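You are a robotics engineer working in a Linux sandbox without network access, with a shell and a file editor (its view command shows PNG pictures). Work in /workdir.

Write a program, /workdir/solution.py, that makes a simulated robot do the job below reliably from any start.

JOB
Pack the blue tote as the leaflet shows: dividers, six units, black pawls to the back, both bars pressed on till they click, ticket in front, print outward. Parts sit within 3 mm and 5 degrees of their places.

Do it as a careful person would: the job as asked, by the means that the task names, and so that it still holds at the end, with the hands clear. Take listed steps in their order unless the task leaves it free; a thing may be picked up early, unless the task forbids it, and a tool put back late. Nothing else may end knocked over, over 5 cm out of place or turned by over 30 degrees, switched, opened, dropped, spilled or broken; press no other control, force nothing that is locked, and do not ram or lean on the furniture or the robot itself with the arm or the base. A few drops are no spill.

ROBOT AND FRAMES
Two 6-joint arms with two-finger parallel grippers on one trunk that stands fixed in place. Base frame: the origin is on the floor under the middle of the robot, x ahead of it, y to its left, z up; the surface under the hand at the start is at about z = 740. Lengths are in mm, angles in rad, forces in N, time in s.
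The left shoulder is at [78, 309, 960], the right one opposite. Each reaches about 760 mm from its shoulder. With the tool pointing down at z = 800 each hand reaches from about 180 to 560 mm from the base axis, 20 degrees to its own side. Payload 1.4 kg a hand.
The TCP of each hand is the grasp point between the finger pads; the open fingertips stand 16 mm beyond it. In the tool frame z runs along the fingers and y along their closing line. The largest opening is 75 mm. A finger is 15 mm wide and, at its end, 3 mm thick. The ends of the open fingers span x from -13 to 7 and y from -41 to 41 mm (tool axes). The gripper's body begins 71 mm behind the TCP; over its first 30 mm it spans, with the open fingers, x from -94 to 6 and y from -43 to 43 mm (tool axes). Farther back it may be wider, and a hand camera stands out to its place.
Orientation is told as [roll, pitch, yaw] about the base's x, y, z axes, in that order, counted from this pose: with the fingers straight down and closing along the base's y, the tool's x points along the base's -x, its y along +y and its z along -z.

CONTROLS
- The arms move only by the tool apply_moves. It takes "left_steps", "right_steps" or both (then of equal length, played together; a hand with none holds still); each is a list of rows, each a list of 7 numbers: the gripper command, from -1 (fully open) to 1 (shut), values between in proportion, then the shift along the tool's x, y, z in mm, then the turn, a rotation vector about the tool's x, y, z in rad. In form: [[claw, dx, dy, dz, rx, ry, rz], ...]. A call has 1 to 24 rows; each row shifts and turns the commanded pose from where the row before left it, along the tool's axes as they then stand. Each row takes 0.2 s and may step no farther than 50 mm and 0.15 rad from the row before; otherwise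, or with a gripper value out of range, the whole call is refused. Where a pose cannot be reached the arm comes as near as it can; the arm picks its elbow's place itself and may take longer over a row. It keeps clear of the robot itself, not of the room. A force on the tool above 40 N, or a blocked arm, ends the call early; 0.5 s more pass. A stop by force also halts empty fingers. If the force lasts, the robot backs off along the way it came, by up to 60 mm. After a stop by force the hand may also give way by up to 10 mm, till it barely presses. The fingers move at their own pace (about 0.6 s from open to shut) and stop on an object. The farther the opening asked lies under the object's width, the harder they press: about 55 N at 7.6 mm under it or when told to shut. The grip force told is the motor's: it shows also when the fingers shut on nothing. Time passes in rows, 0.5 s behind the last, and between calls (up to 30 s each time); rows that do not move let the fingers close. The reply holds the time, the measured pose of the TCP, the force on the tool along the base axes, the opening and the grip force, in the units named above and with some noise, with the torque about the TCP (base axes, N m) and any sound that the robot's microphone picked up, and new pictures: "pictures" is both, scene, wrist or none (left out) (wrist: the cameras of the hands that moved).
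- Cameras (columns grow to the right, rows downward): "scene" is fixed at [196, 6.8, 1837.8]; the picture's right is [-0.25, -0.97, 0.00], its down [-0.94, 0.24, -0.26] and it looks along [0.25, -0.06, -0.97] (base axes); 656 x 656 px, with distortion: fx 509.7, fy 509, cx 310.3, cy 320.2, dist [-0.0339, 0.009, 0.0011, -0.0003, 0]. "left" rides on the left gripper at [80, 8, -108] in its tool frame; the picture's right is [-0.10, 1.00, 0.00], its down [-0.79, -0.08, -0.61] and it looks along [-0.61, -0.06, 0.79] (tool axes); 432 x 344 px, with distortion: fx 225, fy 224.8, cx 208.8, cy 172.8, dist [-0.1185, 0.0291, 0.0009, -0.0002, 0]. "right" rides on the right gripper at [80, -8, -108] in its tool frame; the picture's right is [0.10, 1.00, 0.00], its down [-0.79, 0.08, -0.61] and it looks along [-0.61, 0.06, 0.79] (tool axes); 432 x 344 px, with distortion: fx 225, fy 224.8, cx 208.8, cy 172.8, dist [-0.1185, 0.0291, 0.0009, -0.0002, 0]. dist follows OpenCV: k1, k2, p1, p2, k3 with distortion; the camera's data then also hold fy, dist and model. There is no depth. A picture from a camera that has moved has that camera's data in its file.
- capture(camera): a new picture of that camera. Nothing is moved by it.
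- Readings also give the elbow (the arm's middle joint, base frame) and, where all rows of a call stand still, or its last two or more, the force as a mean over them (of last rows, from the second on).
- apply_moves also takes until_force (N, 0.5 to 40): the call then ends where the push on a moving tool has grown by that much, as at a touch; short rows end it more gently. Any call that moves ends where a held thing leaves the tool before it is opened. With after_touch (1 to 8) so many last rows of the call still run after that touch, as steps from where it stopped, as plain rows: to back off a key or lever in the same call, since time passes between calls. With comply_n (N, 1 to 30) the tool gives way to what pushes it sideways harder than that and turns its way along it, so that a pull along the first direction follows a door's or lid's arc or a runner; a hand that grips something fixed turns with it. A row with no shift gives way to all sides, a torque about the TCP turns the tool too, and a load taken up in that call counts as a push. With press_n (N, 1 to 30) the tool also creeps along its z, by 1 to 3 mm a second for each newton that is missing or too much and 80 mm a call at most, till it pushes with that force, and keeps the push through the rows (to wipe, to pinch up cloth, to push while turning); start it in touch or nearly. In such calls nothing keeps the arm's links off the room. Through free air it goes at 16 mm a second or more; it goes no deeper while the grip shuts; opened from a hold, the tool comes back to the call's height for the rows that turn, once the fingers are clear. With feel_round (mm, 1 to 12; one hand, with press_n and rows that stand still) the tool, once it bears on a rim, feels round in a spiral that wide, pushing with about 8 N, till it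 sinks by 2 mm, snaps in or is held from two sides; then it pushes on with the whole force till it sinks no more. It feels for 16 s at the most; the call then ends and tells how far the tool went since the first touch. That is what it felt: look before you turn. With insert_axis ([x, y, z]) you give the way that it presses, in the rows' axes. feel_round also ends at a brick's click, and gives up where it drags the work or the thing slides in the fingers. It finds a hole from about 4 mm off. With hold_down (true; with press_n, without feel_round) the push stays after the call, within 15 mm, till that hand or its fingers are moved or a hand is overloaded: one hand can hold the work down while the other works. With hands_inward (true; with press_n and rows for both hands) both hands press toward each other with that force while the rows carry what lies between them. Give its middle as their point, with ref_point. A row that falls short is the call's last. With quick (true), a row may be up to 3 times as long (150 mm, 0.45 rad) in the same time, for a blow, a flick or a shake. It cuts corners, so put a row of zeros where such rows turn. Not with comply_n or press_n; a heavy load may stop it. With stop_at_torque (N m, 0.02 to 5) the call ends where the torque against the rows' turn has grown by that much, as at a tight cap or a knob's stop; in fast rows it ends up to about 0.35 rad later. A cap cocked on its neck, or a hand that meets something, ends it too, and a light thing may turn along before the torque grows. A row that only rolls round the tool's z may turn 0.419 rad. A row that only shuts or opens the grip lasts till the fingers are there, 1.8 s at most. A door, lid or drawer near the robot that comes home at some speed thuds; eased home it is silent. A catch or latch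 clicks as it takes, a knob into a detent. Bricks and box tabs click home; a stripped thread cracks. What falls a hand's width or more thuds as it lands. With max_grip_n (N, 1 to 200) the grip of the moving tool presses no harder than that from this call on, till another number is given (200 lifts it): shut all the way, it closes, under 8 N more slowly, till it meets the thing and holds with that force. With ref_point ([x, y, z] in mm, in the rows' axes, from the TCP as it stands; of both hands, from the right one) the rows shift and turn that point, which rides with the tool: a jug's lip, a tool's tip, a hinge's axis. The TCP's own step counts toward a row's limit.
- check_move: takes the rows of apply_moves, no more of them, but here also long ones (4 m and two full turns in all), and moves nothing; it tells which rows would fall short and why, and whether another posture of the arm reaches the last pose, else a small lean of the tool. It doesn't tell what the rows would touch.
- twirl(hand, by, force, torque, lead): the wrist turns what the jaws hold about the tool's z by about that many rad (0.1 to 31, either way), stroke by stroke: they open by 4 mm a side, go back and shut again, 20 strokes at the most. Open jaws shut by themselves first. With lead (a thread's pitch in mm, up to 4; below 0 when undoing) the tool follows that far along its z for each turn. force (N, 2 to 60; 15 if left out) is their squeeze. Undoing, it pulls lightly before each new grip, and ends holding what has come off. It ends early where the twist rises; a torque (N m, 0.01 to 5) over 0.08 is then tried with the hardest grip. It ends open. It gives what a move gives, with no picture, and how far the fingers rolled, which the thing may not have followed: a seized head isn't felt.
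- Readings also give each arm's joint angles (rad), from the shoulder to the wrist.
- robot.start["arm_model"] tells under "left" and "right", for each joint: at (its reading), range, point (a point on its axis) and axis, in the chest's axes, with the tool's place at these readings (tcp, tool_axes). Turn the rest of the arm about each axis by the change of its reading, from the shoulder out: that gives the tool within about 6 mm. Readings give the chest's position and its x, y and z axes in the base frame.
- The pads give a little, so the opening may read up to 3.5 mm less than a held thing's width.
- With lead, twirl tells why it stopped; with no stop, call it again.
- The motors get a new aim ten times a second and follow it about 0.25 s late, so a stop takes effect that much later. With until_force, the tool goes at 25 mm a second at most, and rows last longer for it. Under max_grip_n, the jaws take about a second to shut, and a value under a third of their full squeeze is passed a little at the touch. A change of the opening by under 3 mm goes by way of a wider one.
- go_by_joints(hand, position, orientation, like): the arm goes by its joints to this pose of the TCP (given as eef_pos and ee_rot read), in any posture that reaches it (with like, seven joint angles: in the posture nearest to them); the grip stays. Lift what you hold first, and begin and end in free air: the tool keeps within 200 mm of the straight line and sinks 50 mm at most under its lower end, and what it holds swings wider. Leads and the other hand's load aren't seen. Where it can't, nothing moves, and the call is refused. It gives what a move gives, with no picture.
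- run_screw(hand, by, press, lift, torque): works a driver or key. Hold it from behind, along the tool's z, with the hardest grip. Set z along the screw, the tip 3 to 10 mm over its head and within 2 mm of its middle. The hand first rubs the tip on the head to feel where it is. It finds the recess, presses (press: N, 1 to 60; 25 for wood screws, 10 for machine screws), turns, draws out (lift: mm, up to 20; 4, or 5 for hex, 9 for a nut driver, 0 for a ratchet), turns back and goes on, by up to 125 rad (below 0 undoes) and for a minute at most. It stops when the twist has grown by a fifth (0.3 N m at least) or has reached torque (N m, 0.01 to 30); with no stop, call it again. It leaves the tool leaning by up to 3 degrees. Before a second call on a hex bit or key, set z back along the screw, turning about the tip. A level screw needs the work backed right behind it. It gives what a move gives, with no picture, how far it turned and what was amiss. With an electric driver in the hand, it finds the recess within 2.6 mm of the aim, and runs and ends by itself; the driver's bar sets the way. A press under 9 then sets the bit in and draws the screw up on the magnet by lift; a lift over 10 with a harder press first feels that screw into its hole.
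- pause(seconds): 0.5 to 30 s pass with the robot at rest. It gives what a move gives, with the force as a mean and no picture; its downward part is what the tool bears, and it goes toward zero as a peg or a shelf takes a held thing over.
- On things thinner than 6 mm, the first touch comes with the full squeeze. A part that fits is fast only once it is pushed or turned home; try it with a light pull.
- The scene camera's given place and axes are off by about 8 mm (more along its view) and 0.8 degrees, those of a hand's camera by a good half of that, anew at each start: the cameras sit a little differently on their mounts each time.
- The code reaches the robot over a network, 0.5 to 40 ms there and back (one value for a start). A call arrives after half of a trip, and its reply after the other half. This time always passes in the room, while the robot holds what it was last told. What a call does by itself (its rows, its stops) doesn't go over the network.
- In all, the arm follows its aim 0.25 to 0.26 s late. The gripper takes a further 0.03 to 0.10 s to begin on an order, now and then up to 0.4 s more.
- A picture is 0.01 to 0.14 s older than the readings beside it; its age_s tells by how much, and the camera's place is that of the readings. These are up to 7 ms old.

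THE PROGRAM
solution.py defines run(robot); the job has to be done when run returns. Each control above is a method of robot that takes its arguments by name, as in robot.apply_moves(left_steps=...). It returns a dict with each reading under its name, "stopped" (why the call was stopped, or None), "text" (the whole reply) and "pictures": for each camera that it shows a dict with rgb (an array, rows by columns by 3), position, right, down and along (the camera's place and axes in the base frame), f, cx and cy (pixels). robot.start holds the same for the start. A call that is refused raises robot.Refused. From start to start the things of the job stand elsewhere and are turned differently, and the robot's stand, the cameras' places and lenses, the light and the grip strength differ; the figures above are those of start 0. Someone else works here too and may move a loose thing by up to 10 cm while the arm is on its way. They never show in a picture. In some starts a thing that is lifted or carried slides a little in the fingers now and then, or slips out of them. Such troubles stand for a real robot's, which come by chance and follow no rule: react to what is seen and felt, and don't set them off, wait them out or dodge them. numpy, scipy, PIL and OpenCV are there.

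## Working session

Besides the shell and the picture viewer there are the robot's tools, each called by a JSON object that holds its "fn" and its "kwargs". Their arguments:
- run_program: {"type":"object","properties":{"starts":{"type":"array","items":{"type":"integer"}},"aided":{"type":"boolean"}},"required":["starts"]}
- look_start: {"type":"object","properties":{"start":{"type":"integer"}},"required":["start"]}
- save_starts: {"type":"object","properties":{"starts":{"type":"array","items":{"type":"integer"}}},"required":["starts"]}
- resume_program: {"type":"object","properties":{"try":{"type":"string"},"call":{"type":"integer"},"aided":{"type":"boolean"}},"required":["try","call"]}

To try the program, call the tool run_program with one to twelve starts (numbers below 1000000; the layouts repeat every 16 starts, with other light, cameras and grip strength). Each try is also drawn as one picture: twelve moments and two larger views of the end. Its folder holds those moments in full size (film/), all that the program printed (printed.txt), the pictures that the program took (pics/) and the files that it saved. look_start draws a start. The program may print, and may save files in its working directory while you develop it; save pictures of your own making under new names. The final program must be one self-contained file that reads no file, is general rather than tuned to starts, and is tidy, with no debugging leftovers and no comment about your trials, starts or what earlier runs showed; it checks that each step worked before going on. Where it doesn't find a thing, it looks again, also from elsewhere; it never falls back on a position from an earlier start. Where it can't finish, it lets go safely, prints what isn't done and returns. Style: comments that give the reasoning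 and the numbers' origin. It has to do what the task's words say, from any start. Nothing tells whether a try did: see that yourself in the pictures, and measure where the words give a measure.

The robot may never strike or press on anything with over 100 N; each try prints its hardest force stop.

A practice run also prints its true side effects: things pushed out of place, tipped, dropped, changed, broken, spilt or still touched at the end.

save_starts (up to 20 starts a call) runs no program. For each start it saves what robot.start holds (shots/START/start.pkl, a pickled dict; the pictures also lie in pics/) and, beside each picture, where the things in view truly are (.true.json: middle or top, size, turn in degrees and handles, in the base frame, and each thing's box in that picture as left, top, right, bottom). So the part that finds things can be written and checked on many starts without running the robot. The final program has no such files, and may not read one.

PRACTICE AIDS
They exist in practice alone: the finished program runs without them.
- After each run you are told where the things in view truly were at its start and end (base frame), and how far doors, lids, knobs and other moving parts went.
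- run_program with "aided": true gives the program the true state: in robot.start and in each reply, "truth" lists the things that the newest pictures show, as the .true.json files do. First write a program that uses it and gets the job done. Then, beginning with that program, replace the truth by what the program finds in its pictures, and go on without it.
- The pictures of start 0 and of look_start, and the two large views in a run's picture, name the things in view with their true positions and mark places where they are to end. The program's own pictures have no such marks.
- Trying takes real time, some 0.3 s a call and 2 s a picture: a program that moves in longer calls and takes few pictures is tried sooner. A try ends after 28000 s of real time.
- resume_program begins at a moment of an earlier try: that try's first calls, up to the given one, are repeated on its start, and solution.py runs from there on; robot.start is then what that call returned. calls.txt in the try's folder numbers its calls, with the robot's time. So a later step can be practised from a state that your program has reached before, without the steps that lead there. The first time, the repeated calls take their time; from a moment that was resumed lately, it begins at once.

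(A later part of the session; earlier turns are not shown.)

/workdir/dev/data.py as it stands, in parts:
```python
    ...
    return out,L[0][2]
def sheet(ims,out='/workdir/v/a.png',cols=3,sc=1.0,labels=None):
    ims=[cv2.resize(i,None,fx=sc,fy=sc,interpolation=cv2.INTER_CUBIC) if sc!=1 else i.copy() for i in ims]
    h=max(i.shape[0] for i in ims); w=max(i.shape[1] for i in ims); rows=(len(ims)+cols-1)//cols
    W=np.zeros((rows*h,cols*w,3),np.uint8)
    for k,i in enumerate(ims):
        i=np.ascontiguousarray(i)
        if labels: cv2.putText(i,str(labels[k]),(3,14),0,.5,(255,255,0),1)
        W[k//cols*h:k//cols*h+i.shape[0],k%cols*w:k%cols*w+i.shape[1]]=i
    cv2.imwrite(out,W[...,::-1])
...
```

{"fn": "run_program", "kwargs": {"starts": [40,41,42,43,44,45,46,47,48,49,50,51], "aided": true}}

```text
start 40: the program ran to its end; ended at 1141 s after 688 calls; force stops 0; side effects: none; picture: runs/029_start40/film.png
truly, at the start (base frame, mm): long divider middle [490.0, -203.0, 777.0], turned 0.0 degrees; short divider middle [526.0, -140.0, 777.0], turned 3.0 degrees; short divider middle [525.0, -165.0, 777.0], turned 0.0 degrees; finished ratchet unit middle [400.0, 284.0, 767.0], turned 3.0 degrees; finished ratchet unit middle [390.0, 388.0, 767.0], turned -6.0 degrees; finished ratchet unit middle [509.0, 288.0, 767.0], turned -180.0 degrees; finished ratchet unit middle [505.0, 406.0, 767.0], turned 9.0 degrees; finished ratchet unit middle [692.0, 293.0, 767.0], turned 4.0 degrees; finished ratchet unit middle [653.0, 395.0, 767.0], turned 174.0 degrees; lot ticket middle [378.0, -148.0, 789.0], turned -90.0 degrees; yellow stacking bar middle [490.0, -241.0, 753.0], turned -90.0 degrees; yellow stacking bar middle [490.0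, -281.0, 753.0], turned -90.0 degrees; blue tote middle [502.0, 65.0, 772.0], turned -90.0 degrees; jack board middle [354.0, -667.0, 755.0], turned -90.0 degrees; jack board middle [420.0, -667.0, 755.0], turned -90.0 degrees; jack board middle [354.0, -727.0, 755.0], turned -90.0 degrees
truly, at the end (base frame, mm): long divider middle [493.0, 57.0, 769.0], turned 89.0 degrees; short divider middle [492.0, 13.0, 769.0], turned -1.0 degrees; short divider middle [494.0, 102.0, 769.0], turned -1.0 degrees; finished ratchet unit middle [546.0, 145.0, 771.0], turned 180.0 degrees; finished ratchet unit middle [439.0, -31.0, 771.0], turned 180.0 degrees; finished ratchet unit middle [544.0, -34.0, 771.0], turned 180.0 degrees; finished ratchet unit middle [544.0, 55.0, 771.0], turned -180.0 degrees; finished ratchet unit middle [442.0, 146.0, 771.0], turned 180.0 degrees; finished ratchet unit middle [441.0, 57.0, 771.0], turned 179.0 degrees; lot ticket middle [385.0, 59.0, 791.0], turned -91.0 degrees; yellow stacking bar middle [495.0, 146.0, 805.0], turned -91.0 degrees; yellow stacking bar middle [491.0, -32.0, 805.0], turned -91.0 degrees; jack board middle [354.0, -667.0, 755.0], turned -90.0 degrees; blue tote middle [493.0, 57.0, 772.0], turned -91.0 degrees; jack board middle [420.0, -667.0, 755.0], turned -90.0 degrees; jack board middle [354.0, -727.0, 755.0], turned -90.0 degrees

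start 41: the program ran to its end; ended at 1192 s after 672 calls; force stops 0; side effects: none; picture: runs/029_start41/film.png
truly, at the start (base frame, mm): long divider middle [540.0, -303.0, 777.0], turned 0.0 degrees; short divider middle [575.0, -227.0, 777.0], turned 0.0 degrees; short divider middle [570.0, -281.0, 777.0], turned 0.0 degrees; finished ratchet unit middle [446.0, 178.0, 767.0], turned -5.0 degrees; finished ratchet unit middle [434.0, 288.0, 767.0], turned -5.0 degrees; finished ratchet unit middle [559.0, 181.0, 767.0], turned 178.0 degrees; finished ratchet unit middle [562.0, 306.0, 767.0], turned 11.0 degrees; finished ratchet unit middle [704.0, 196.0, 767.0], turned 4.0 degrees; finished ratchet unit middle [814.0, 222.0, 767.0], turned 178.0 degrees; lot ticket middle [428.0, -248.0, 789.0], turned -90.0 degrees; yellow stacking bar middle [540.0, -341.0, 753.0], turned -90.0 degrees; yellow stacking bar middle [540.0, -381.0, 753.0], turned -90.0 degrees; folded blue t-shirt middle [419.0, 553.0, 769.0], turned -89.0 degrees; folded blue t-shirt middle [426.0, 556.0, 749.0], turned -91.0 degrees; blue tote middle [552.0, -35.0, 772.0], turned -90.0 degrees
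truly, at the end (base frame, mm): long divider middle [554.0, -35.0, 769.0], turned 90.0 degrees; short divider middle [554.0, -79.0, 769.0], turned 0.0 degrees; short divider middle [554.0, 10.0, 769.0], turned 0.0 degrees; finished ratchet unit middle [606.0, -123.0, 771.0], turned -179.0 degrees; finished ratchet unit middle [605.0, -32.0, 771.0], turned 179.0 degrees; finished ratchet unit middle [501.0, -124.0, 771.0], turned -179.0 degrees; finished ratchet unit middle [605.0, 55.0, 771.0], turned -179.0 degrees; finished ratchet unit middle [501.0, -34.0, 771.0], turned -180.0 degrees; finished ratchet unit middle [500.0, 54.0, 771.0], turned -179.0 degrees; lot ticket middle [445.0, -34.0, 791.0], turned -90.0 degrees; yellow stacking bar middle [554.0, -124.0, 805.0], turned -90.0 degrees; yellow stacking bar middle [553.0, 54.0, 805.0], turned -90.0 degrees; folded blue t-shirt middle [419.0, 553.0, 769.0], turned -89.0 degrees; folded blue t-shirt middle [426.0, 556.0, 749.0], turned -91.0 degrees; jack board middle [404.0, -767.0, 755.0], turned -90.0 degrees; jack board middle [470.0, -767.0, 755.0], turned -90.0 degrees

start 42: the program ran to its end; ended at 962 s after 560 calls; force stops 0; side effects: none; picture: runs/029_start42/film.png
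truly, at the start (base frame, mm): long divider middle [540.0, -203.0, 777.0], turned 0.0 degrees; short divider middle [575.0, -127.0, 777.0], turned 0.0 degrees; short divider middle [566.0, -181.0, 777.0], turned -1.0 degrees; finished ratchet unit middle [444.0, 271.0, 767.0], turned 3.0 degrees; finished ratchet unit middle [434.0, 374.0, 767.0], turned -7.0 degrees; finished ratchet unit middle [570.0, 276.0, 767.0], turned -177.0 degrees; finished ratchet unit middle [545.0, 407.0, 767.0], turned -1.0 degrees; finished ratchet unit middle [687.0, 287.0, 767.0], turned 0.0 degrees; finished ratchet unit middle [715.0, 391.0, 767.0], turned 171.0 degrees; lot ticket middle [428.0, -148.0, 789.0], turned -90.0 degrees; yellow stacking bar middle [540.0, -241.0, 753.0], turned -90.0 degrees; yellow stacking bar middle [540.0, -281.0, 753.0], turned -90.0 degrees; folded blue t-shirt middle [419.0, 653.0, 769.0], turned -89.0 degrees; folded blue t-shirt middle [426.0, 656.0, 749.0], turned -91.0 degrees; jack board middle [404.0, -667.0, 755.0], turned -90.0 degrees; jack board middle [470.0, -667.0, 755.0], turned -90.0 degrees
truly, at the end (base frame, mm): long divider middle [552.0, 65.0, 769.0], turned 90.0 degrees; short divider middle [552.0, 110.0, 769.0], turned 0.0 degrees; short divider middle [553.0, 21.0, 769.0], turned 0.0 degrees; finished ratchet unit middle [605.0, 65.0, 771.0], turned -180.0 degrees; finished ratchet unit middle [500.0, -24.0, 771.0], turned 180.0 degrees; finished ratchet unit middle [605.0, -25.0, 771.0], turned 180.0 degrees; finished ratchet unit middle [499.0, 65.0, 771.0], turned 180.0 degrees; finished ratchet unit middle [500.0, 154.0, 771.0], turned 180.0 degrees; finished ratchet unit middle [606.0, 154.0, 771.0], turned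 -180.0 degrees; lot ticket middle [445.0, 66.0, 791.0], turned -90.0 degrees; yellow stacking bar middle [552.0, 154.0, 805.0], turned -90.0 degrees; yellow stacking bar middle [552.0, -24.0, 805.0], turned -90.0 degrees; folded blue t-shirt middle [419.0, 653.0, 769.0], turned -89.0 degrees; folded blue t-shirt middle [426.0, 656.0, 749.0], turned -91.0 degrees; jack board middle [404.0, -667.0, 755.0], turned -90.0 degrees; jack board middle [404.0, -727.0, 755.0], turned -90.0 degrees

start 43: the program ran to its end; ended at 953 s after 556 calls; force stops 0; side effects: none; picture: runs/029_start43/film.png
truly, at the start (base frame, mm): long divider middle [540.0, -253.0, 777.0], turned 0.0 degrees; short divider middle [575.0, -177.0, 777.0], turned 0.0 degrees; short divider middle [570.0, -211.0, 777.0], turned -4.0 degrees; finished ratchet unit middle [425.0, 238.0, 767.0], turned -7.0 degrees; finished ratchet unit middle [442.0, 361.0, 767.0], turned -3.0 degrees; finished ratchet unit middle [552.0, 234.0, 767.0], turned 168.0 degrees; finished ratchet unit middle [573.0, 354.0, 767.0], turned 6.0 degrees; finished ratchet unit middle [687.0, 237.0, 767.0], turned 0.0 degrees; finished ratchet unit middle [701.0, 362.0, 767.0], turned 177.0 degrees; lot ticket middle [428.0, -198.0, 789.0], turned -90.0 degrees; yellow stacking bar middle [540.0, -291.0, 753.0], turned -90.0 degrees; yellow stacking bar middle [540.0, -331.0, 753.0], turned -90.0 degrees; folded blue t-shirt middle [418.0, 603.0, 769.0], turned -89.0 degrees; folded blue t-shirt middle [425.0, 606.0, 749.0], turned -91.0 degrees; jack board middle [404.0, -717.0, 755.0], turned -90.0 degrees; jack board middle [470.0, -717.0, 755.0], turned -90.0 degrees
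truly, at the end (base frame, mm): long divider middle [552.0, 16.0, 769.0], turned 90.0 degrees; short divider middle [552.0, -28.0, 769.0], turned 0.0 degrees; short divider middle [553.0, 60.0, 769.0], turned 0.0 degrees; finished ratchet unit middle [606.0, 15.0, 771.0], turned -179.0 degrees; finished ratchet unit middle [499.0, -72.0, 771.0], turned -180.0 degrees; finished ratchet unit middle [604.0, -75.0, 771.0], turned 180.0 degrees; finished ratchet unit middle [501.0, 16.0, 771.0], turned -180.0 degrees; finished ratchet unit middle [500.0, 104.0, 771.0], turned -180.0 degrees; finished ratchet unit middle [605.0, 105.0, 771.0], turned -179.0 degrees; lot ticket middle [444.0, 16.0, 791.0], turned -90.0 degrees; yellow stacking bar middle [552.0, -73.0, 805.0], turned -90.0 degrees; yellow stacking bar middle [552.0, 105.0, 805.0], turned -90.0 degrees; folded blue t-shirt middle [418.0, 603.0, 769.0], turned -89.0 degrees; folded blue t-shirt middle [425.0, 606.0, 749.0], turned -91.0 degrees; jack board middle [404.0, -717.0, 755.0], turned -90.0 degrees; jack board middle [470.0, -717.0, 755.0], turned -90.0 degrees

start 44: the program ran to its end; ended at 887 s after 521 calls; force stops 0; side effects: none; picture: runs/029_start44/film.png
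truly, at the start (base frame, mm): long divider middle [440.0, -253.0, 777.0], turned 0.0 degrees; short divider middle [467.0, -188.0, 777.0], turned -4.0 degrees; short divider middle [475.0, -215.0, 777.0], turned 0.0 degrees; finished ratchet unit middle [335.0, 234.0, 767.0], turned 15.0 degrees; finished ratchet unit middle [333.0, 351.0, 767.0], turned 3.0 degrees; finished ratchet unit middle [472.0, 226.0, 767.0], turned -173.0 degrees; finished ratchet unit middle [463.0, 363.0, 767.0], turned 5.0 degrees; finished ratchet unit middle [587.0, 237.0, 767.0], turned 0.0 degrees; finished ratchet unit middle [619.0, 344.0, 767.0], turned -178.0 degrees; lot ticket middle [328.0, -198.0, 789.0], turned -90.0 degrees; yellow stacking bar middle [440.0, -291.0, 753.0], turned -90.0 degrees; yellow stacking bar middle [440.0, -331.0, 753.0], turned -90.0 degrees; blue tote middle [452.0, 15.0, 772.0], turned -90.0 degrees; jack board middle [304.0, -717.0, 755.0], turned -90.0 degrees; jack board middle [370.0, -717.0, 755.0], turned -90.0 degrees; jack board middle [436.0, -717.0, 755.0], turned -90.0 degrees
truly, at the end (base frame, mm): long divider middle [452.0, 16.0, 769.0], turned 90.0 degrees; short divider middle [452.0, -28.0, 769.0], turned 0.0 degrees; short divider middle [452.0, 61.0, 769.0], turned 0.0 degrees; finished ratchet unit middle [399.0, 16.0, 771.0], turned -180.0 degrees; finished ratchet unit middle [399.0, -74.0, 771.0], turned -179.0 degrees; finished ratchet unit middle [504.0, -73.0, 771.0], turned -180.0 degrees; finished ratchet unit middle [506.0, 104.0, 771.0], turned -180.0 degrees; finished ratchet unit middle [399.0, 105.0, 771.0], turned -180.0 degrees; finished ratchet unit middle [504.0, 16.0, 771.0], turned -179.0 degrees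; lot ticket middle [344.0, 16.0, 791.0], turned -90.0 degrees; yellow stacking bar middle [452.0, -73.0, 805.0], turned -90.0 degrees; yellow stacking bar middle [452.0, 105.0, 805.0], turned -90.0 degrees; jack board middle [304.0, -717.0, 755.0], turned -90.0 degrees; jack board middle [370.0, -717.0, 755.0], turned -90.0 degrees; jack board middle [304.0, -777.0, 755.0], turned -90.0 degrees; blue tote middle [452.0, 16.0, 772.0], turned -90.0 degrees

start 45: the program ran to its end; ended at 933 s after 524 calls; force stops 0; side effects: none; picture: runs/029_start45/film.png
truly, at the start (base frame, mm): long divider middle [390.0, -153.0, 777.0], turned 0.0 degrees; short divider middle [425.0, -77.0, 777.0], turned 0.0 degrees; short divider middle [411.0, -123.0, 777.0], turned 1.0 degrees; finished ratchet unit middle [306.0, 329.0, 767.0], turned 0.0 degrees; finished ratchet unit middle [283.0, 432.0, 767.0], turned -17.0 degrees; finished ratchet unit middle [427.0, 333.0, 767.0], turned 175.0 degrees; finished ratchet unit middle [415.0, 446.0, 767.0], turned 18.0 degrees; finished ratchet unit middle [548.0, 343.0, 767.0], turned 6.0 degrees; finished ratchet unit middle [550.0, 449.0, 767.0], turned 166.0 degrees; lot ticket middle [278.0, -98.0, 789.0], turned -90.0 degrees; yellow stacking bar middle [390.0, -191.0, 753.0], turned -90.0 degrees; yellow stacking bar middle [390.0, -231.0, 753.0], turned -90.0 degrees; blue tote middle [402.0, 115.0, 772.0], turned -90.0 degrees; leaflet middle [642.0, 75.0, 873.0], turned -90.0 degrees
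truly, at the end (base frame, mm): long divider middle [403.0, 115.0, 769.0], turned 90.0 degrees; short divider middle [402.0, 159.0, 769.0], turned 0.0 degrees; short divider middle [403.0, 70.0, 769.0], turned 0.0 degrees; finished ratchet unit middle [454.0, 114.0, 771.0], turned 180.0 degrees; finished ratchet unit middle [349.0, 26.0, 771.0], turned 180.0 degrees; finished ratchet unit middle [454.0, 26.0, 771.0], turned 180.0 degrees; finished ratchet unit middle [454.0, 204.0, 771.0], turned -180.0 degrees; finished ratchet unit middle [350.0, 203.0, 771.0], turned -179.0 degrees; finished ratchet unit middle [350.0, 115.0, 771.0], turned 180.0 degrees; lot ticket middle [295.0, 115.0, 791.0], turned -90.0 degrees; yellow stacking bar middle [403.0, 204.0, 805.0], turned -90.0 degrees; yellow stacking bar middle [403.0, 26.0, 805.0], turned -90.0 degrees; jack board middle [254.0, -617.0, 755.0], turned -90.0 degrees; jack board middle [320.0, -617.0, 755.0], turned -90.0 degrees; jack board middle [254.0, -677.0, 755.0], turned -90.0 degrees; jack board middle [320.0, -677.0, 755.0], turned -90.0 degrees

start 46: the program ran to its end; ended at 1119 s after 628 calls; force stops 0; side effects: none; picture: runs/029_start46/film.png
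truly, at the start (base frame, mm): long divider middle [540.0, -353.0, 777.0], turned 0.0 degrees; short divider middle [564.0, -289.0, 777.0], turned -2.0 degrees; short divider middle [575.0, -315.0, 777.0], turned 0.0 degrees; finished ratchet unit middle [435.0, 132.0, 767.0], turned 13.0 degrees; finished ratchet unit middle [429.0, 247.0, 767.0], turned -20.0 degrees; finished ratchet unit middle [565.0, 135.0, 767.0], turned 167.0 degrees; finished ratchet unit middle [560.0, 257.0, 767.0], turned 5.0 degrees; finished ratchet unit middle [704.0, 145.0, 767.0], turned 4.0 degrees; finished ratchet unit middle [725.0, 254.0, 767.0], turned -170.0 degrees; lot ticket middle [428.0, -298.0, 789.0], turned -90.0 degrees; yellow stacking bar middle [540.0, -391.0, 753.0], turned -90.0 degrees; yellow stacking bar middle [540.0, -431.0, 753.0], turned -90.0 degrees; folded blue t-shirt middle [419.0, 503.0, 769.0], turned -89.0 degrees; folded blue t-shirt middle [426.0, 506.0, 749.0], turned -91.0 degrees; jack board middle [404.0, -817.0, 755.0], turned -90.0 degrees
truly, at the end (base frame, mm): long divider middle [552.0, -85.0, 769.0], turned 90.0 degrees; short divider middle [551.0, -40.0, 769.0], turned 0.0 degrees; short divider middle [553.0, -129.0, 769.0], turned 0.0 degrees; finished ratchet unit middle [604.0, -85.0, 771.0], turned 180.0 degrees; finished ratchet unit middle [605.0, 4.0, 771.0], turned -179.0 degrees; finished ratchet unit middle [604.0, -172.0, 771.0], turned -179.0 degrees; finished ratchet unit middle [498.0, -85.0, 771.0], turned -179.0 degrees; finished ratchet unit middle [500.0, 4.0, 771.0], turned -180.0 degrees; finished ratchet unit middle [502.0, -172.0, 771.0], turned -179.0 degrees; lot ticket middle [445.0, -86.0, 791.0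], turned -90.0 degrees; yellow stacking bar middle [552.0, 4.0, 805.0], turned -90.0 degrees; yellow stacking bar middle [552.0, -174.0, 805.0], turned -90.0 degrees; folded blue t-shirt middle [419.0, 503.0, 769.0], turned -89.0 degrees; folded blue t-shirt middle [426.0, 506.0, 749.0], turned -91.0 degrees; jack board middle [404.0, -817.0, 755.0], turned -90.0 degrees

start 47: the program ran to its end; ended at 969 s after 582 calls; force stops 0; side effects: none; picture: runs/029_start47/film.png
truly, at the start (base frame, mm): long divider middle [490.0, -203.0, 777.0], turned 0.0 degrees; short divider middle [521.0, -136.0, 777.0], turned 0.0 degrees; short divider middle [526.0, -180.0, 777.0], turned 1.0 degrees; finished ratchet unit middle [378.0, 284.0, 767.0], turned -2.0 degrees; finished ratchet unit middle [384.0, 397.0, 767.0], turned 10.0 degrees; finished ratchet unit middle [502.0, 286.0, 767.0], turned -161.0 degrees; finished ratchet unit middle [506.0, 404.0, 767.0], turned -1.0 degrees; finished ratchet unit middle [620.0, 292.0, 767.0], turned 1.0 degrees; finished ratchet unit middle [629.0, 398.0, 767.0], turned -177.0 degrees; lot ticket middle [378.0, -148.0, 789.0], turned -90.0 degrees; yellow stacking bar middle [490.0, -241.0, 753.0], turned -90.0 degrees; yellow stacking bar middle [490.0, -281.0, 753.0], turned -90.0 degrees; jack board middle [354.0, -667.0, 755.0], turned -90.0 degrees; blue tote middle [502.0, 65.0, 772.0], turned -90.0 degrees; jack board middle [420.0, -667.0, 755.0], turned -90.0 degrees; jack board middle [354.0, -727.0, 755.0], turned -90.0 degrees
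truly, at the end (base frame, mm): long divider middle [477.0, 45.0, 769.0], turned 91.0 degrees; short divider middle [478.0, 1.0, 769.0], turned 1.0 degrees; short divider middle [477.0, 90.0, 769.0], turned 1.0 degrees; finished ratchet unit middle [425.0, 42.0, 771.0], turned -178.0 degrees; finished ratchet unit middle [427.0, -46.0, 771.0], turned -178.0 degrees; finished ratchet unit middle [532.0, -43.0, 771.0], turned -179.0 degrees; finished ratchet unit middle [530.0, 133.0, 771.0], turned -178.0 degrees; finished ratchet unit middle [425.0, 131.0, 771.0], turned -179.0 degrees; finished ratchet unit middle [528.0, 46.0, 771.0], turned -179.0 degrees; lot ticket middle [370.0, 43.0, 791.0], turned -89.0 degrees; yellow stacking bar middle [477.0, 134.0, 805.0], turned -89.0 degrees; yellow stacking bar middle [479.0, -44.0, 805.0], turned -89.0 degrees; jack board middle [354.0, -667.0, 755.0], turned -90.0 degrees; blue tote middle [478.0, 45.0, 772.0], turned -89.0 degrees; jack board middle [420.0, -667.0, 755.0], turned -90.0 degrees; jack board middle [354.0, -727.0, 755.0], turned -90.0 degrees

start 48: the program ran to its end; ended at 1176 s after 685 calls; force stops 0; side effects: none; picture: runs/029_start48/film.png
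truly, at the start (base frame, mm): long divider middle [540.0, -353.0, 777.0], turned 0.0 degrees; short divider middle [575.0, -277.0, 777.0], turned 0.0 degrees; short divider middle [557.0, -307.0, 777.0], turned 0.0 degrees; finished ratchet unit middle [441.0, 126.0, 767.0], turned 11.0 degrees; finished ratchet unit middle [433.0, 239.0, 767.0], turned -7.0 degrees; finished ratchet unit middle [572.0, 143.0, 767.0], turned -178.0 degrees; finished ratchet unit middle [572.0, 259.0, 767.0], turned 0.0 degrees; finished ratchet unit middle [687.0, 137.0, 767.0], turned 0.0 degrees; finished ratchet unit middle [689.0, 244.0, 767.0], turned 180.0 degrees; lot ticket middle [428.0, -298.0, 789.0], turned -90.0 degrees; yellow stacking bar middle [540.0, -391.0, 753.0], turned -90.0 degrees; yellow stacking bar middle [540.0, -431.0, 753.0], turned -90.0 degrees; folded blue t-shirt middle [419.0, 503.0, 769.0], turned -89.0 degrees; folded blue t-shirt middle [426.0, 506.0, 749.0], turned -91.0 degrees; jack board middle [404.0, -817.0, 755.0], turned -90.0 degrees
truly, at the end (base frame, mm): long divider middle [553.0, -85.0, 769.0], turned 90.0 degrees; short divider middle [553.0, -129.0, 769.0], turned 0.0 degrees; short divider middle [553.0, -40.0, 769.0], turned 0.0 degrees; finished ratchet unit middle [502.0, -173.0, 771.0], turned -180.0 degrees; finished ratchet unit middle [605.0, -84.0, 771.0], turned 180.0 degrees; finished ratchet unit middle [605.0, -174.0, 771.0], turned 179.0 degrees; finished ratchet unit middle [500.0, -83.0, 771.0], turned -180.0 degrees; finished ratchet unit middle [501.0, 4.0, 771.0], turned -179.0 degrees; finished ratchet unit middle [607.0, 5.0, 771.0], turned 180.0 degrees; lot ticket middle [440.0, -103.0, 777.0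], turned -91.0 degrees; yellow stacking bar middle [554.0, 4.0, 805.0], turned -90.0 degrees; yellow stacking bar middle [554.0, -174.0, 805.0], turned -90.0 degrees; folded blue t-shirt middle [419.0, 503.0, 769.0], turned -89.0 degrees; folded blue t-shirt middle [426.0, 506.0, 749.0], turned -91.0 degrees; jack board middle [404.0, -817.0, 755.0], turned -90.0 degrees
GAVE UP the ticket was not found ['ticket']

start 49: the program ran to its end; ended at 938 s after 545 calls; force stops 0; side effects: none; picture: runs/029_start49/film.png
truly, at the start (base frame, mm): long divider middle [440.0, -253.0, 777.0], turned 0.0 degrees; short divider middle [475.0, -177.0, 777.0], turned 0.0 degrees; short divider middle [457.0, -218.0, 777.0], turned -4.0 degrees; finished ratchet unit middle [338.0, 230.0, 767.0], turned -3.0 degrees; finished ratchet unit middle [352.0, 337.0, 767.0], turned -3.0 degrees; finished ratchet unit middle [450.0, 239.0, 767.0], turned -174.0 degrees; finished ratchet unit middle [467.0, 365.0, 767.0], turned 8.0 degrees; finished ratchet unit middle [603.0, 241.0, 767.0], turned 2.0 degrees; finished ratchet unit middle [661.0, 351.0, 767.0], turned 163.0 degrees; lot ticket middle [328.0, -198.0, 789.0], turned -90.0 degrees; yellow stacking bar middle [440.0, -291.0, 753.0], turned -90.0 degrees; yellow stacking bar middle [440.0, -331.0, 753.0], turned -90.0 degrees; blue tote middle [452.0, 15.0, 772.0], turned -90.0 degrees; jack board middle [304.0, -717.0, 755.0], turned -90.0 degrees; jack board middle [370.0, -717.0, 755.0], turned -90.0 degrees; jack board middle [436.0, -717.0, 755.0], turned -90.0 degrees
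truly, at the end (base frame, mm): long divider middle [453.0, 15.0, 769.0], turned 90.0 degrees; short divider middle [454.0, -29.0, 769.0], turned 0.0 degrees; short divider middle [452.0, 60.0, 769.0], turned 0.0 degrees; finished ratchet unit middle [507.0, 103.0, 771.0], turned -179.0 degrees; finished ratchet unit middle [401.0, -75.0, 771.0], turned -179.0 degrees; finished ratchet unit middle [505.0, 14.0, 771.0], turned -179.0 degrees; finished ratchet unit middle [400.0, 15.0, 771.0], turned -180.0 degrees; finished ratchet unit middle [401.0, 104.0, 771.0], turned 179.0 degrees; lot ticket middle [344.0, 15.0, 791.0], turned -90.0 degrees; yellow stacking bar middle [453.0, -74.0, 805.0], turned -90.0 degrees; yellow stacking bar middle [453.0, 104.0, 805.0], turned -90.0 degrees; jack board middle [304.0, -717.0, 755.0], turned -90.0 degrees; blue tote middle [453.0, 15.0, 772.0], turned -90.0 degrees; jack board middle [370.0, -717.0, 755.0], turned -90.0 degrees; jack board middle [304.0, -777.0, 755.0], turned -90.0 degrees; jack board middle [436.0, -717.0, 755.0], turned -90.0 degrees

start 50: the program ran to its end; ended at 993 s after 566 calls; force stops 1, the hardest at 40 N; side effects: none; picture: runs/029_start50/film.png
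truly, at the start (base frame, mm): long divider middle [440.0, -303.0, 777.0], turned 0.0 degrees; short divider middle [475.0, -227.0, 777.0], turned 0.0 degrees; short divider middle [475.0, -250.0, 777.0], turned -1.0 degrees; finished ratchet unit middle [341.0, 177.0, 767.0], turned -12.0 degrees; finished ratchet unit middle [354.0, 287.0, 767.0], turned -1.0 degrees; finished ratchet unit middle [470.0, 197.0, 767.0], turned -179.0 degrees; finished ratchet unit middle [472.0, 302.0, 767.0], turned -4.0 degrees; finished ratchet unit middle [604.0, 193.0, 767.0], turned -3.0 degrees; finished ratchet unit middle [605.0, 304.0, 767.0], turned 168.0 degrees; lot ticket middle [328.0, -248.0, 789.0], turned -90.0 degrees; yellow stacking bar middle [440.0, -341.0, 753.0], turned -90.0 degrees; yellow stacking bar middle [440.0, -381.0, 753.0], turned -90.0 degrees; blue tote middle [452.0, -35.0, 772.0], turned -90.0 degrees; leaflet middle [697.0, -107.0, 873.0], turned -89.0 degrees
truly, at the end (base frame, mm): long divider middle [450.0, -37.0, 769.0], turned 90.0 degrees; short divider middle [450.0, -81.0, 769.0], turned 0.0 degrees; short divider middle [449.0, 8.0, 769.0], turned 0.0 degrees; finished ratchet unit middle [397.0, -36.0, 771.0], turned -180.0 degrees; finished ratchet unit middle [503.0, 52.0, 771.0], turned -179.0 degrees; finished ratchet unit middle [500.0, -124.0, 771.0], turned -179.0 degrees; finished ratchet unit middle [503.0, -38.0, 771.0], turned -179.0 degrees; finished ratchet unit middle [398.0, 53.0, 771.0], turned -180.0 degrees; finished ratchet unit middle [396.0, -125.0, 771.0], turned 179.0 degrees; lot ticket middle [342.0, -38.0, 791.0], turned -90.0 degrees; yellow stacking bar middle [450.0, -126.0, 805.0], turned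 -90.0 degrees; yellow stacking bar middle [450.0, 52.0, 805.0], turned -90.0 degrees; jack board middle [304.0, -767.0, 755.0], turned -90.0 degrees; jack board middle [370.0, -767.0, 755.0], turned -90.0 degrees; blue tote middle [450.0, -37.0, 772.0], turned -90.0 degrees; jack board middle [304.0, -827.0, 755.0], turned -90.0 degrees

start 51: the program ran to its end; ended at 1042 s after 597 calls; force stops 0; side effects: none; picture: runs/029_start51/film.png
truly, at the start (base frame, mm): long divider middle [540.0, -303.0, 777.0], turned 0.0 degrees; short divider middle [574.0, -240.0, 777.0], turned 2.0 degrees; short divider middle [575.0, -265.0, 777.0], turned 0.0 degrees; finished ratchet unit middle [431.0, 193.0, 767.0], turned -1.0 degrees; finished ratchet unit middle [440.0, 297.0, 767.0], turned -12.0 degrees; finished ratchet unit middle [553.0, 181.0, 767.0], turned 179.0 degrees; finished ratchet unit middle [563.0, 292.0, 767.0], turned 6.0 degrees; finished ratchet unit middle [748.0, 194.0, 767.0], turned 5.0 degrees; finished ratchet unit middle [712.0, 303.0, 767.0], turned -175.0 degrees; lot ticket middle [428.0, -248.0, 789.0], turned -90.0 degrees; yellow stacking bar middle [540.0, -341.0, 753.0], turned -90.0 degrees; yellow stacking bar middle [540.0, -381.0, 753.0], turned -90.0 degrees; folded blue t-shirt middle [419.0, 553.0, 769.0], turned -89.0 degrees; folded blue t-shirt middle [426.0, 556.0, 749.0], turned -91.0 degrees; jack board middle [404.0, -767.0, 755.0], turned -90.0 degrees; jack board middle [470.0, -767.0, 755.0], turned -90.0 degrees
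truly, at the end (base frame, mm): long divider middle [552.0, -34.0, 769.0], turned 90.0 degrees; short divider middle [552.0, -78.0, 769.0], turned 0.0 degrees; short divider middle [552.0, 11.0, 769.0], turned 0.0 degrees; finished ratchet unit middle [603.0, -122.0, 771.0], turned -179.0 degrees; finished ratchet unit middle [605.0, -32.0, 771.0], turned -180.0 degrees; finished ratchet unit middle [500.0, -124.0, 771.0], turned -179.0 degrees; finished ratchet unit middle [606.0, 55.0, 771.0], turned -178.0 degrees; finished ratchet unit middle [501.0, 54.0, 771.0], turned -179.0 degrees; finished ratchet unit middle [499.0, -34.0, 771.0], turned 180.0 degrees; lot ticket middle [444.0, -33.0, 791.0], turned -90.0 degrees; yellow stacking bar middle [552.0, -123.0, 805.0], turned -90.0 degrees; yellow stacking bar middle [552.0, 55.0, 805.0], turned -90.0 degrees; folded blue t-shirt middle [419.0, 553.0, 769.0], turned -89.0 degrees; folded blue t-shirt middle [426.0, 556.0, 749.0], turned -91.0 degrees; jack board middle [404.0, -767.0, 755.0], turned -90.0 degrees; jack board middle [470.0, -767.0, 755.0], turned -90.0 degrees
```

```bash
cd /workdir; ls runs/029_start48; for s in 40 41 42 43 44 45 46 47 48 49 50 51; do echo "== $s"; grep -E "TROUBLE|SEARCH|REFUSED|SITS False|INSERTED False|robot:" runs/029_start$s/log.txt | grep -v "heard: snap$" | cut -c1-170; done
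```

```text
calls.txt
film
film.png
log.pkl
log.txt
ov
pics
printed.txt
solution.py
== 40
[83 178s] INSERTED False
[171 315s] TROUBLE the short divider does not go in
[199 356s] TROUBLE the short divider does not go in
[231 402s] TROUBLE the short divider does not go in
[295 493s] TROUBLE the short divider does not go in
[484 804s] SITS False [2.2 0.5 0.2] r[-0.   0.   0.2]
[544 899s] SITS False [-48.2 137.   -4. ] r[ -0.2   0.  136.7]
== 41
[197 368s] SITS False [-104.5  177.2    0. ] r[ 0.   0.  -0.2]
[303 550s] SITS False [-165.3  213.3   -4.3] r[-0.1 -0.1 44.5]
[359 645s] SITS False [-178.9  233.5   -3.3] r[ 0.1 -0.  90. ]
[418 750s] SITS False [-62.2 214.8  -3.4] r[  0.2   0.  135.5]
[463 834s] SEARCH unit [817.3 218.6 740.3] r[ 0.  -0.1 -2.5]
[489 883s] SEARCH unit [718.5 230.4 740.9] r[0.4 0.6 2.2]
== 42
[249 450s] SITS False [-166.3  208.5   -4.1] r[  0.1  -0.1 -44.7]
[331 584s] SITS False [ 1.6 -1.3  0. ] r[ 0.   0.  -0.1]
[380 661s] SITS False [-59.7 119.7  -3.7] r[ -0.   -0.  135.5]
[448 784s] TROUBLE the bar does not go in
== 43
[249 436s] SITS False [-168.5  346.1   -2.9] r[ 0.  -0.2 90. ]
[302 522s] SITS False [1.  2.  0.2] r[-0.  -0.   0.5]
[385 661s] SITS False [-81.2 136.6  -3.4] r[  0.3  -0.  135.5]
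== 44
[81 178s] TROUBLE the long divider does not go in
== 45
[135 275s] TROUBLE the short divider does not go in
== 46
[267 475s] SITS False [-176.1  213.    -5.1] r[-0.2 -0.2 45. ]
[296 530s] SITS False [1.6 2.8 0.1] r[-0.  -0.  -0.1]
[367 652s] TROUBLE the unit is not where it was
[367 652s] SEARCH unit [554.9 246.9 740. ] r[  -0.    -0.  -176.9]
[408 735s] SITS False [-71.9 215.2  -3.9] r[-0.1 -0.1 90.4]
[475 856s] SITS False [-68.3 126.8  -3.7] r[-0.   0.  90.2]
== 47
[79 172s] TROUBLE the long divider does not go in
[154 282s] TROUBLE the short divider does not go in
[415 690s] SITS False [-41.4 263.9  -5. ] r[  0.2   0.4 134.4]
== 48
[274 468s] SITS False [-166.5  207.7   -3.6] r[ 0.2 -0.1 44.8]
[363 616s] SITS False [-62.7 206.5  -4.2] r[ 0.  -0.1 89.8]
[424 721s] SITS False [-61.  116.6  -3.9] r[ 0.1  0.1 90.5]
[464 794s] SITS False [ 2.5 -1.5  0.9] r[ 0.  -0.   0.4]
[588 981s] TROUBLE the ticket is not seen in the hand
[605 1011s] SEARCH ticket [441.9 -82.7 754.4] r[ 0.1  0.1 90.1]
[644 1090s] TROUBLE the ticket was not found
[644 1090s] SEARCH ticket [441.9 -82.7 754.4] r[ 0.1  0.1 90.1]
== 49
[126 249s] TROUBLE the short divider does not go in
[297 517s] SITS False [ 1.  -1.9  0.1] r[0.  0.  0.3]
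== 50
[148 300s] TROUBLE the short divider does not go in
[387 694s]   robot: stopped in row 10 (left hand): the force on the tool passed its limit at 40 N (the readings are from after the stop); the commanded pose is now the me
[387 694s] TROUBLE the left arm did not get there: stopped in row 10 (left hand): the force on the tool passed its limit at 40 N (the readings are from after the stop); t
[415 748s] SITS False [ 1.9 -2.   0.4] r[0.  0.  0.3]
== 51
[204 364s] SITS False [-179.3  313.2   -4.8] r[-0.3  0.1 90.2]
[290 518s] SITS False [-180.1  225.3   -4.3] r[-0.1 -0.2 45.5]
[348 616s] SITS False [-169.3  239.3   -4.1] r[-0.1 -0.  90.1]
[434 762s] SITS False [-75.4 134.1  -2.8] r[  0.1  -0.2 135.5]
```

```bash
cd /workdir; sed -n '/PICK.*ticket/,$p' runs/029_start48/log.txt | cut -c1-200 | head -64
```

```text
[569 947s] PICK right ticket [ 425.6 -295.1] 90 tip [ 0.   0.  54.6] lean 5
[574 956s] see#224 True ticket:0.93 tote:0.88 rack:1.00 doubt 2.9 [ 0.4 -0.4 -0.1] r[-0.1  0.  -0.3]
[576 959s]   move right by [  1.3   0.2 -44.8] err [0.6 0.3 1. ] r[-0.  -0.1  0.2] F [1.5 0.3 0.2] 
[577 959s] see#225 True ticket:0.84 tote:0.85 rack:1.00 doubt 1.3 [0.2 0.7 0.1] r[0.  0.  0.1]
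[578 961s]   move right by [  0.6   0.  -30.1] err [ 0.4 -0.1 -0.2] r[0.1 0.1 0.1] F [ 1.  -0.5 -0.4] 
[578 961s]   aim True in 0: 0.4 -> [-0.4  0.  -0.  -0.1 -0.  -0. ]
[579 963s]   land 0 err [ 0.7 -0.2  1.1] F [0.7 0.1 0.3] 
[581 967s]   move right by [ 0.  0. 78.] err [-0.1  0.6 -0.9] r[ 0.  -0.   0.1] F [ 0.2 -0.4  0.4] 
[581 967s]   width 0.6
[586 978s] see#226 True tote:0.98 doubt 1.7 [-0.1  0.6  0.2] r[0.1 0.  0.1]
[586 978s] see#227 True ticket:0.93 doubt 1.1 [0.1 2.3 0.9] r[0.5 0.  0.1]
[586 978s]   load True [-114.3   14.1   85.9] r[ 11.4 -12.5  89.5] inhand [-2.5 -0.1 -0.1 -0.1 -0.5 -0.1]
[587 981s]   move right by [  0.9  -1.1 -30.3] err [1.2 1.  1.6] r[ 0.2 -0.3 -0.3] F [1.2 0.7 0.3] 
[588 981s] see#228 True tote:0.97 doubt 1.5 [0.1 0.2 0. ] r[0. 0. 0.]
[588 981s] see#229 False ticket:0.54 doubt 0.5 [0. 0. 0.] r[-0. -0.  0.]
[588 981s] see#230 False ticket:0.54 doubt 0.8 [0. 0. 0.] r[-0. -0.  0.]
[588 981s] TROUBLE the ticket is not seen in the hand
[589 984s]   move right by [ 0.  0. 50.] err [-0.3 -0.   0.8] r[ 0.1 -0.1 -0.1] F [-0.7 -0.9 -1.1] 
[592 986s] see#231 True tote:0.99 doubt 1.3 [-0.1 -0.  -0.1] r[-0.  0.  0.]
[592 986s] see#232 True ticket:0.78 doubt 0.8 [0.  3.3 1.2] r[ 1.8 -0.1  0. ]
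[592 986s]   load True [-112.    17.2   87.2] r[ 12.4 -13.8  89.6] inhand [-5.9 -0.1 -0.1 -0.  -2.3 -0.1]
[593 988s]   move right by [ -1.3  -2.4 -30.9] err [-1.1 -0.6 -0.6] r[-0.  0.  0.] F [-1.2 -1.1 -0.7] 
[594 988s] see#233 True tote:1.00 doubt 1.4 [-0. -0. -0.] r[-0.  0. -0.]
[594 988s] see#234 True ticket:0.66 doubt 0.5 [ 0.  -0.2  0. ] r[-0.3 -0.  -0. ]
[594 988s]   load True [-113.3   12.4   54.9] r[ 10.6 -12.4  90.6] inhand [-5.7 -0.1 -0.2  0.  -1.9 -0.2]
[597 1000s]   move right by [ 3.7  3.9 -0. ] err [-3.8 -1.7  0.2] r[-0.2  0.6 -0.1] F [-0.9  0.  -0.2] 
[598 1003s]   move right by [  3.8   1.7 -14. ] err [-3.6 -2.2  1.1] r[-0.4  1.  -0.1] F [0.6 0.8 0.7] 
[599 1004s]   move right by [ 3.6  2.2 -0. ] err [-3.5 -2.2  0.3] r[-0.4  1.  -0.1] F [ 0.8  1.  -0.3] 
[600 1006s]   move right by [  3.5   2.2 -16.2] err [-4.1 -1.5  0.3] r[-0.6  1.  -0. ] F [-0.6 -0.4 -0.9] 
[600 1006s]   lowered True -5 [-5.3 -2.2 -5.2 -5.3 -2.2 -4.4] F [-0.6 -0.4 -0.9]
[601 1006s] see#235 True tote:0.97 doubt 2.0 [ 0.7 -0.1  0.1] r[ 0. -0. -0.]
[601 1006s] see#236 True ticket:0.73 doubt 0.5 [-0.  -0.  -0.2] r[-0. -0.  0.]
[601 1006s]   load True [-113.    -1.3    8.9] r[ 0.3  1.2 90. ] inhand [-5.7 -0.1 -0.   0.  -1.9 -0.2]
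[603 1010s]   move right by [ 0.  0. 55.] err [-0.6  0.3  1. ] r[ 0.1 -0.2  0.1] F [-0.6  0.3  0. ] 
[605 1011s] see#237 True tote:0.94 doubt 1.3 [ 0.6 -1.1 -0.3] r[-0.1  0.  -0.1]
[605 1011s] see#238 False ticket:0.19 doubt 2.3 [ 0.  0. -0.] r[-0. -0.  0.]
[605 1011s] SEARCH ticket [441.9 -82.7 754.4] r[ 0.1  0.1 90.1]
[611 1028s] see#239 True tote:0.70 rack:0.94 doubt 1.2
[615 1035s] see#240 True tote:0.89 rack:1.00 doubt 1.5
[618 1042s] see#241 True tote:0.71 rack:0.95 doubt 0.8
[618 1042s] choose ticket False 
[625 1057s] see#242 True tote:0.77 doubt 0.7
[628 1060s] see#243 True tote:0.85 doubt 0.7
[631 1065s] see#244 True tote:0.89 doubt 0.6
[635 1072s] see#245 True tote:0.79 doubt 0.8
[638 1077s] see#246 True tote:0.77 doubt 0.7
[644 1090s] see#247 True tote:0.86 doubt 0.7
[644 1090s] TRUTHS [([440.0, -103.0, 777.0], -91.0, 3)]
[644 1090s] TROUBLE the ticket was not found
[644 1090s] SEARCH ticket [441.9 -82.7 754.4] r[ 0.1  0.1 90.1]
[650 1106s] see#248 True tote:0.70 rack:0.95 doubt 0.8
[654 1113s] see#249 True tote:0.90 rack:0.99 doubt 1.1
[657 1120s] see#250 True tote:0.71 rack:0.96 doubt 0.7
[657 1120s] choose ticket False 
[664 1135s] see#251 True tote:0.82 doubt 0.6
[667 1139s] see#252 True tote:0.85 doubt 0.7
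[670 1144s] see#253 True tote:0.91 doubt 0.6
[674 1151s] see#254 True tote:0.80 doubt 0.7
[677 1155s] see#255 True tote:0.75 doubt 0.6
[683 1169s] see#256 True tote:0.85 doubt 0.7
[683 1169s] TRUTHS [([440.0, -103.0, 777.0], -91.0, 3)]
[683 1169s] GAVE UP the ticket was not found
[685 1176s] real 1555.2291095256805 cpu 122.134321559
```

```bash
cd /workdir; cat > dev/ovs.py <<'E'
import sys,cv2,numpy as np,glob
# ovs.py RUN R SCALE n n n : overlays cropped round their dots
run,r,sc=sys.argv[1],int(sys.argv[2]),float(sys.argv[3]); out=[]
for n in sys.argv[4:]:
    im=cv2.imread(f'/workdir/runs/{run}/ov/{int(n):03d}.jpg')
    m=((im[...,1]>200)&(im[...,0]<80)&(im[...,2]<80))|((im[...,2]>200)&(im[...,0]<70)&(im[...,1]<70))
    ys,xs=np.nonzero(m); cx,cy=(int((xs.min()+xs.max())/2),int((ys.min()+ys.max())/2)) if len(xs) else (432,344)
    c=cv2.resize(np.pad(im,((r,r),(r,r),(0,0)))[cy:cy+2*r,cx:cx+2*r],None,fx=sc,fy=sc,interpolation=cv2.INTER_CUBIC)
    cv2.putText(c,n,(5,20),0,.7,(0,255,255),2); out.append(c)
k=max(1,int(1500//(2*r*sc)))
while len(out)%k and len(out)>k: out.append(0*out[0])
cv2.imwrite('/workdir/v/a.png',np.concatenate([np.concatenate(out[i:i+k],1) for i in range(0,len(out),k)]))
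E
python dev/ovs.py 029_start48 200 1.2 227 229 232 234 236 238
```

```text
(no output)
```

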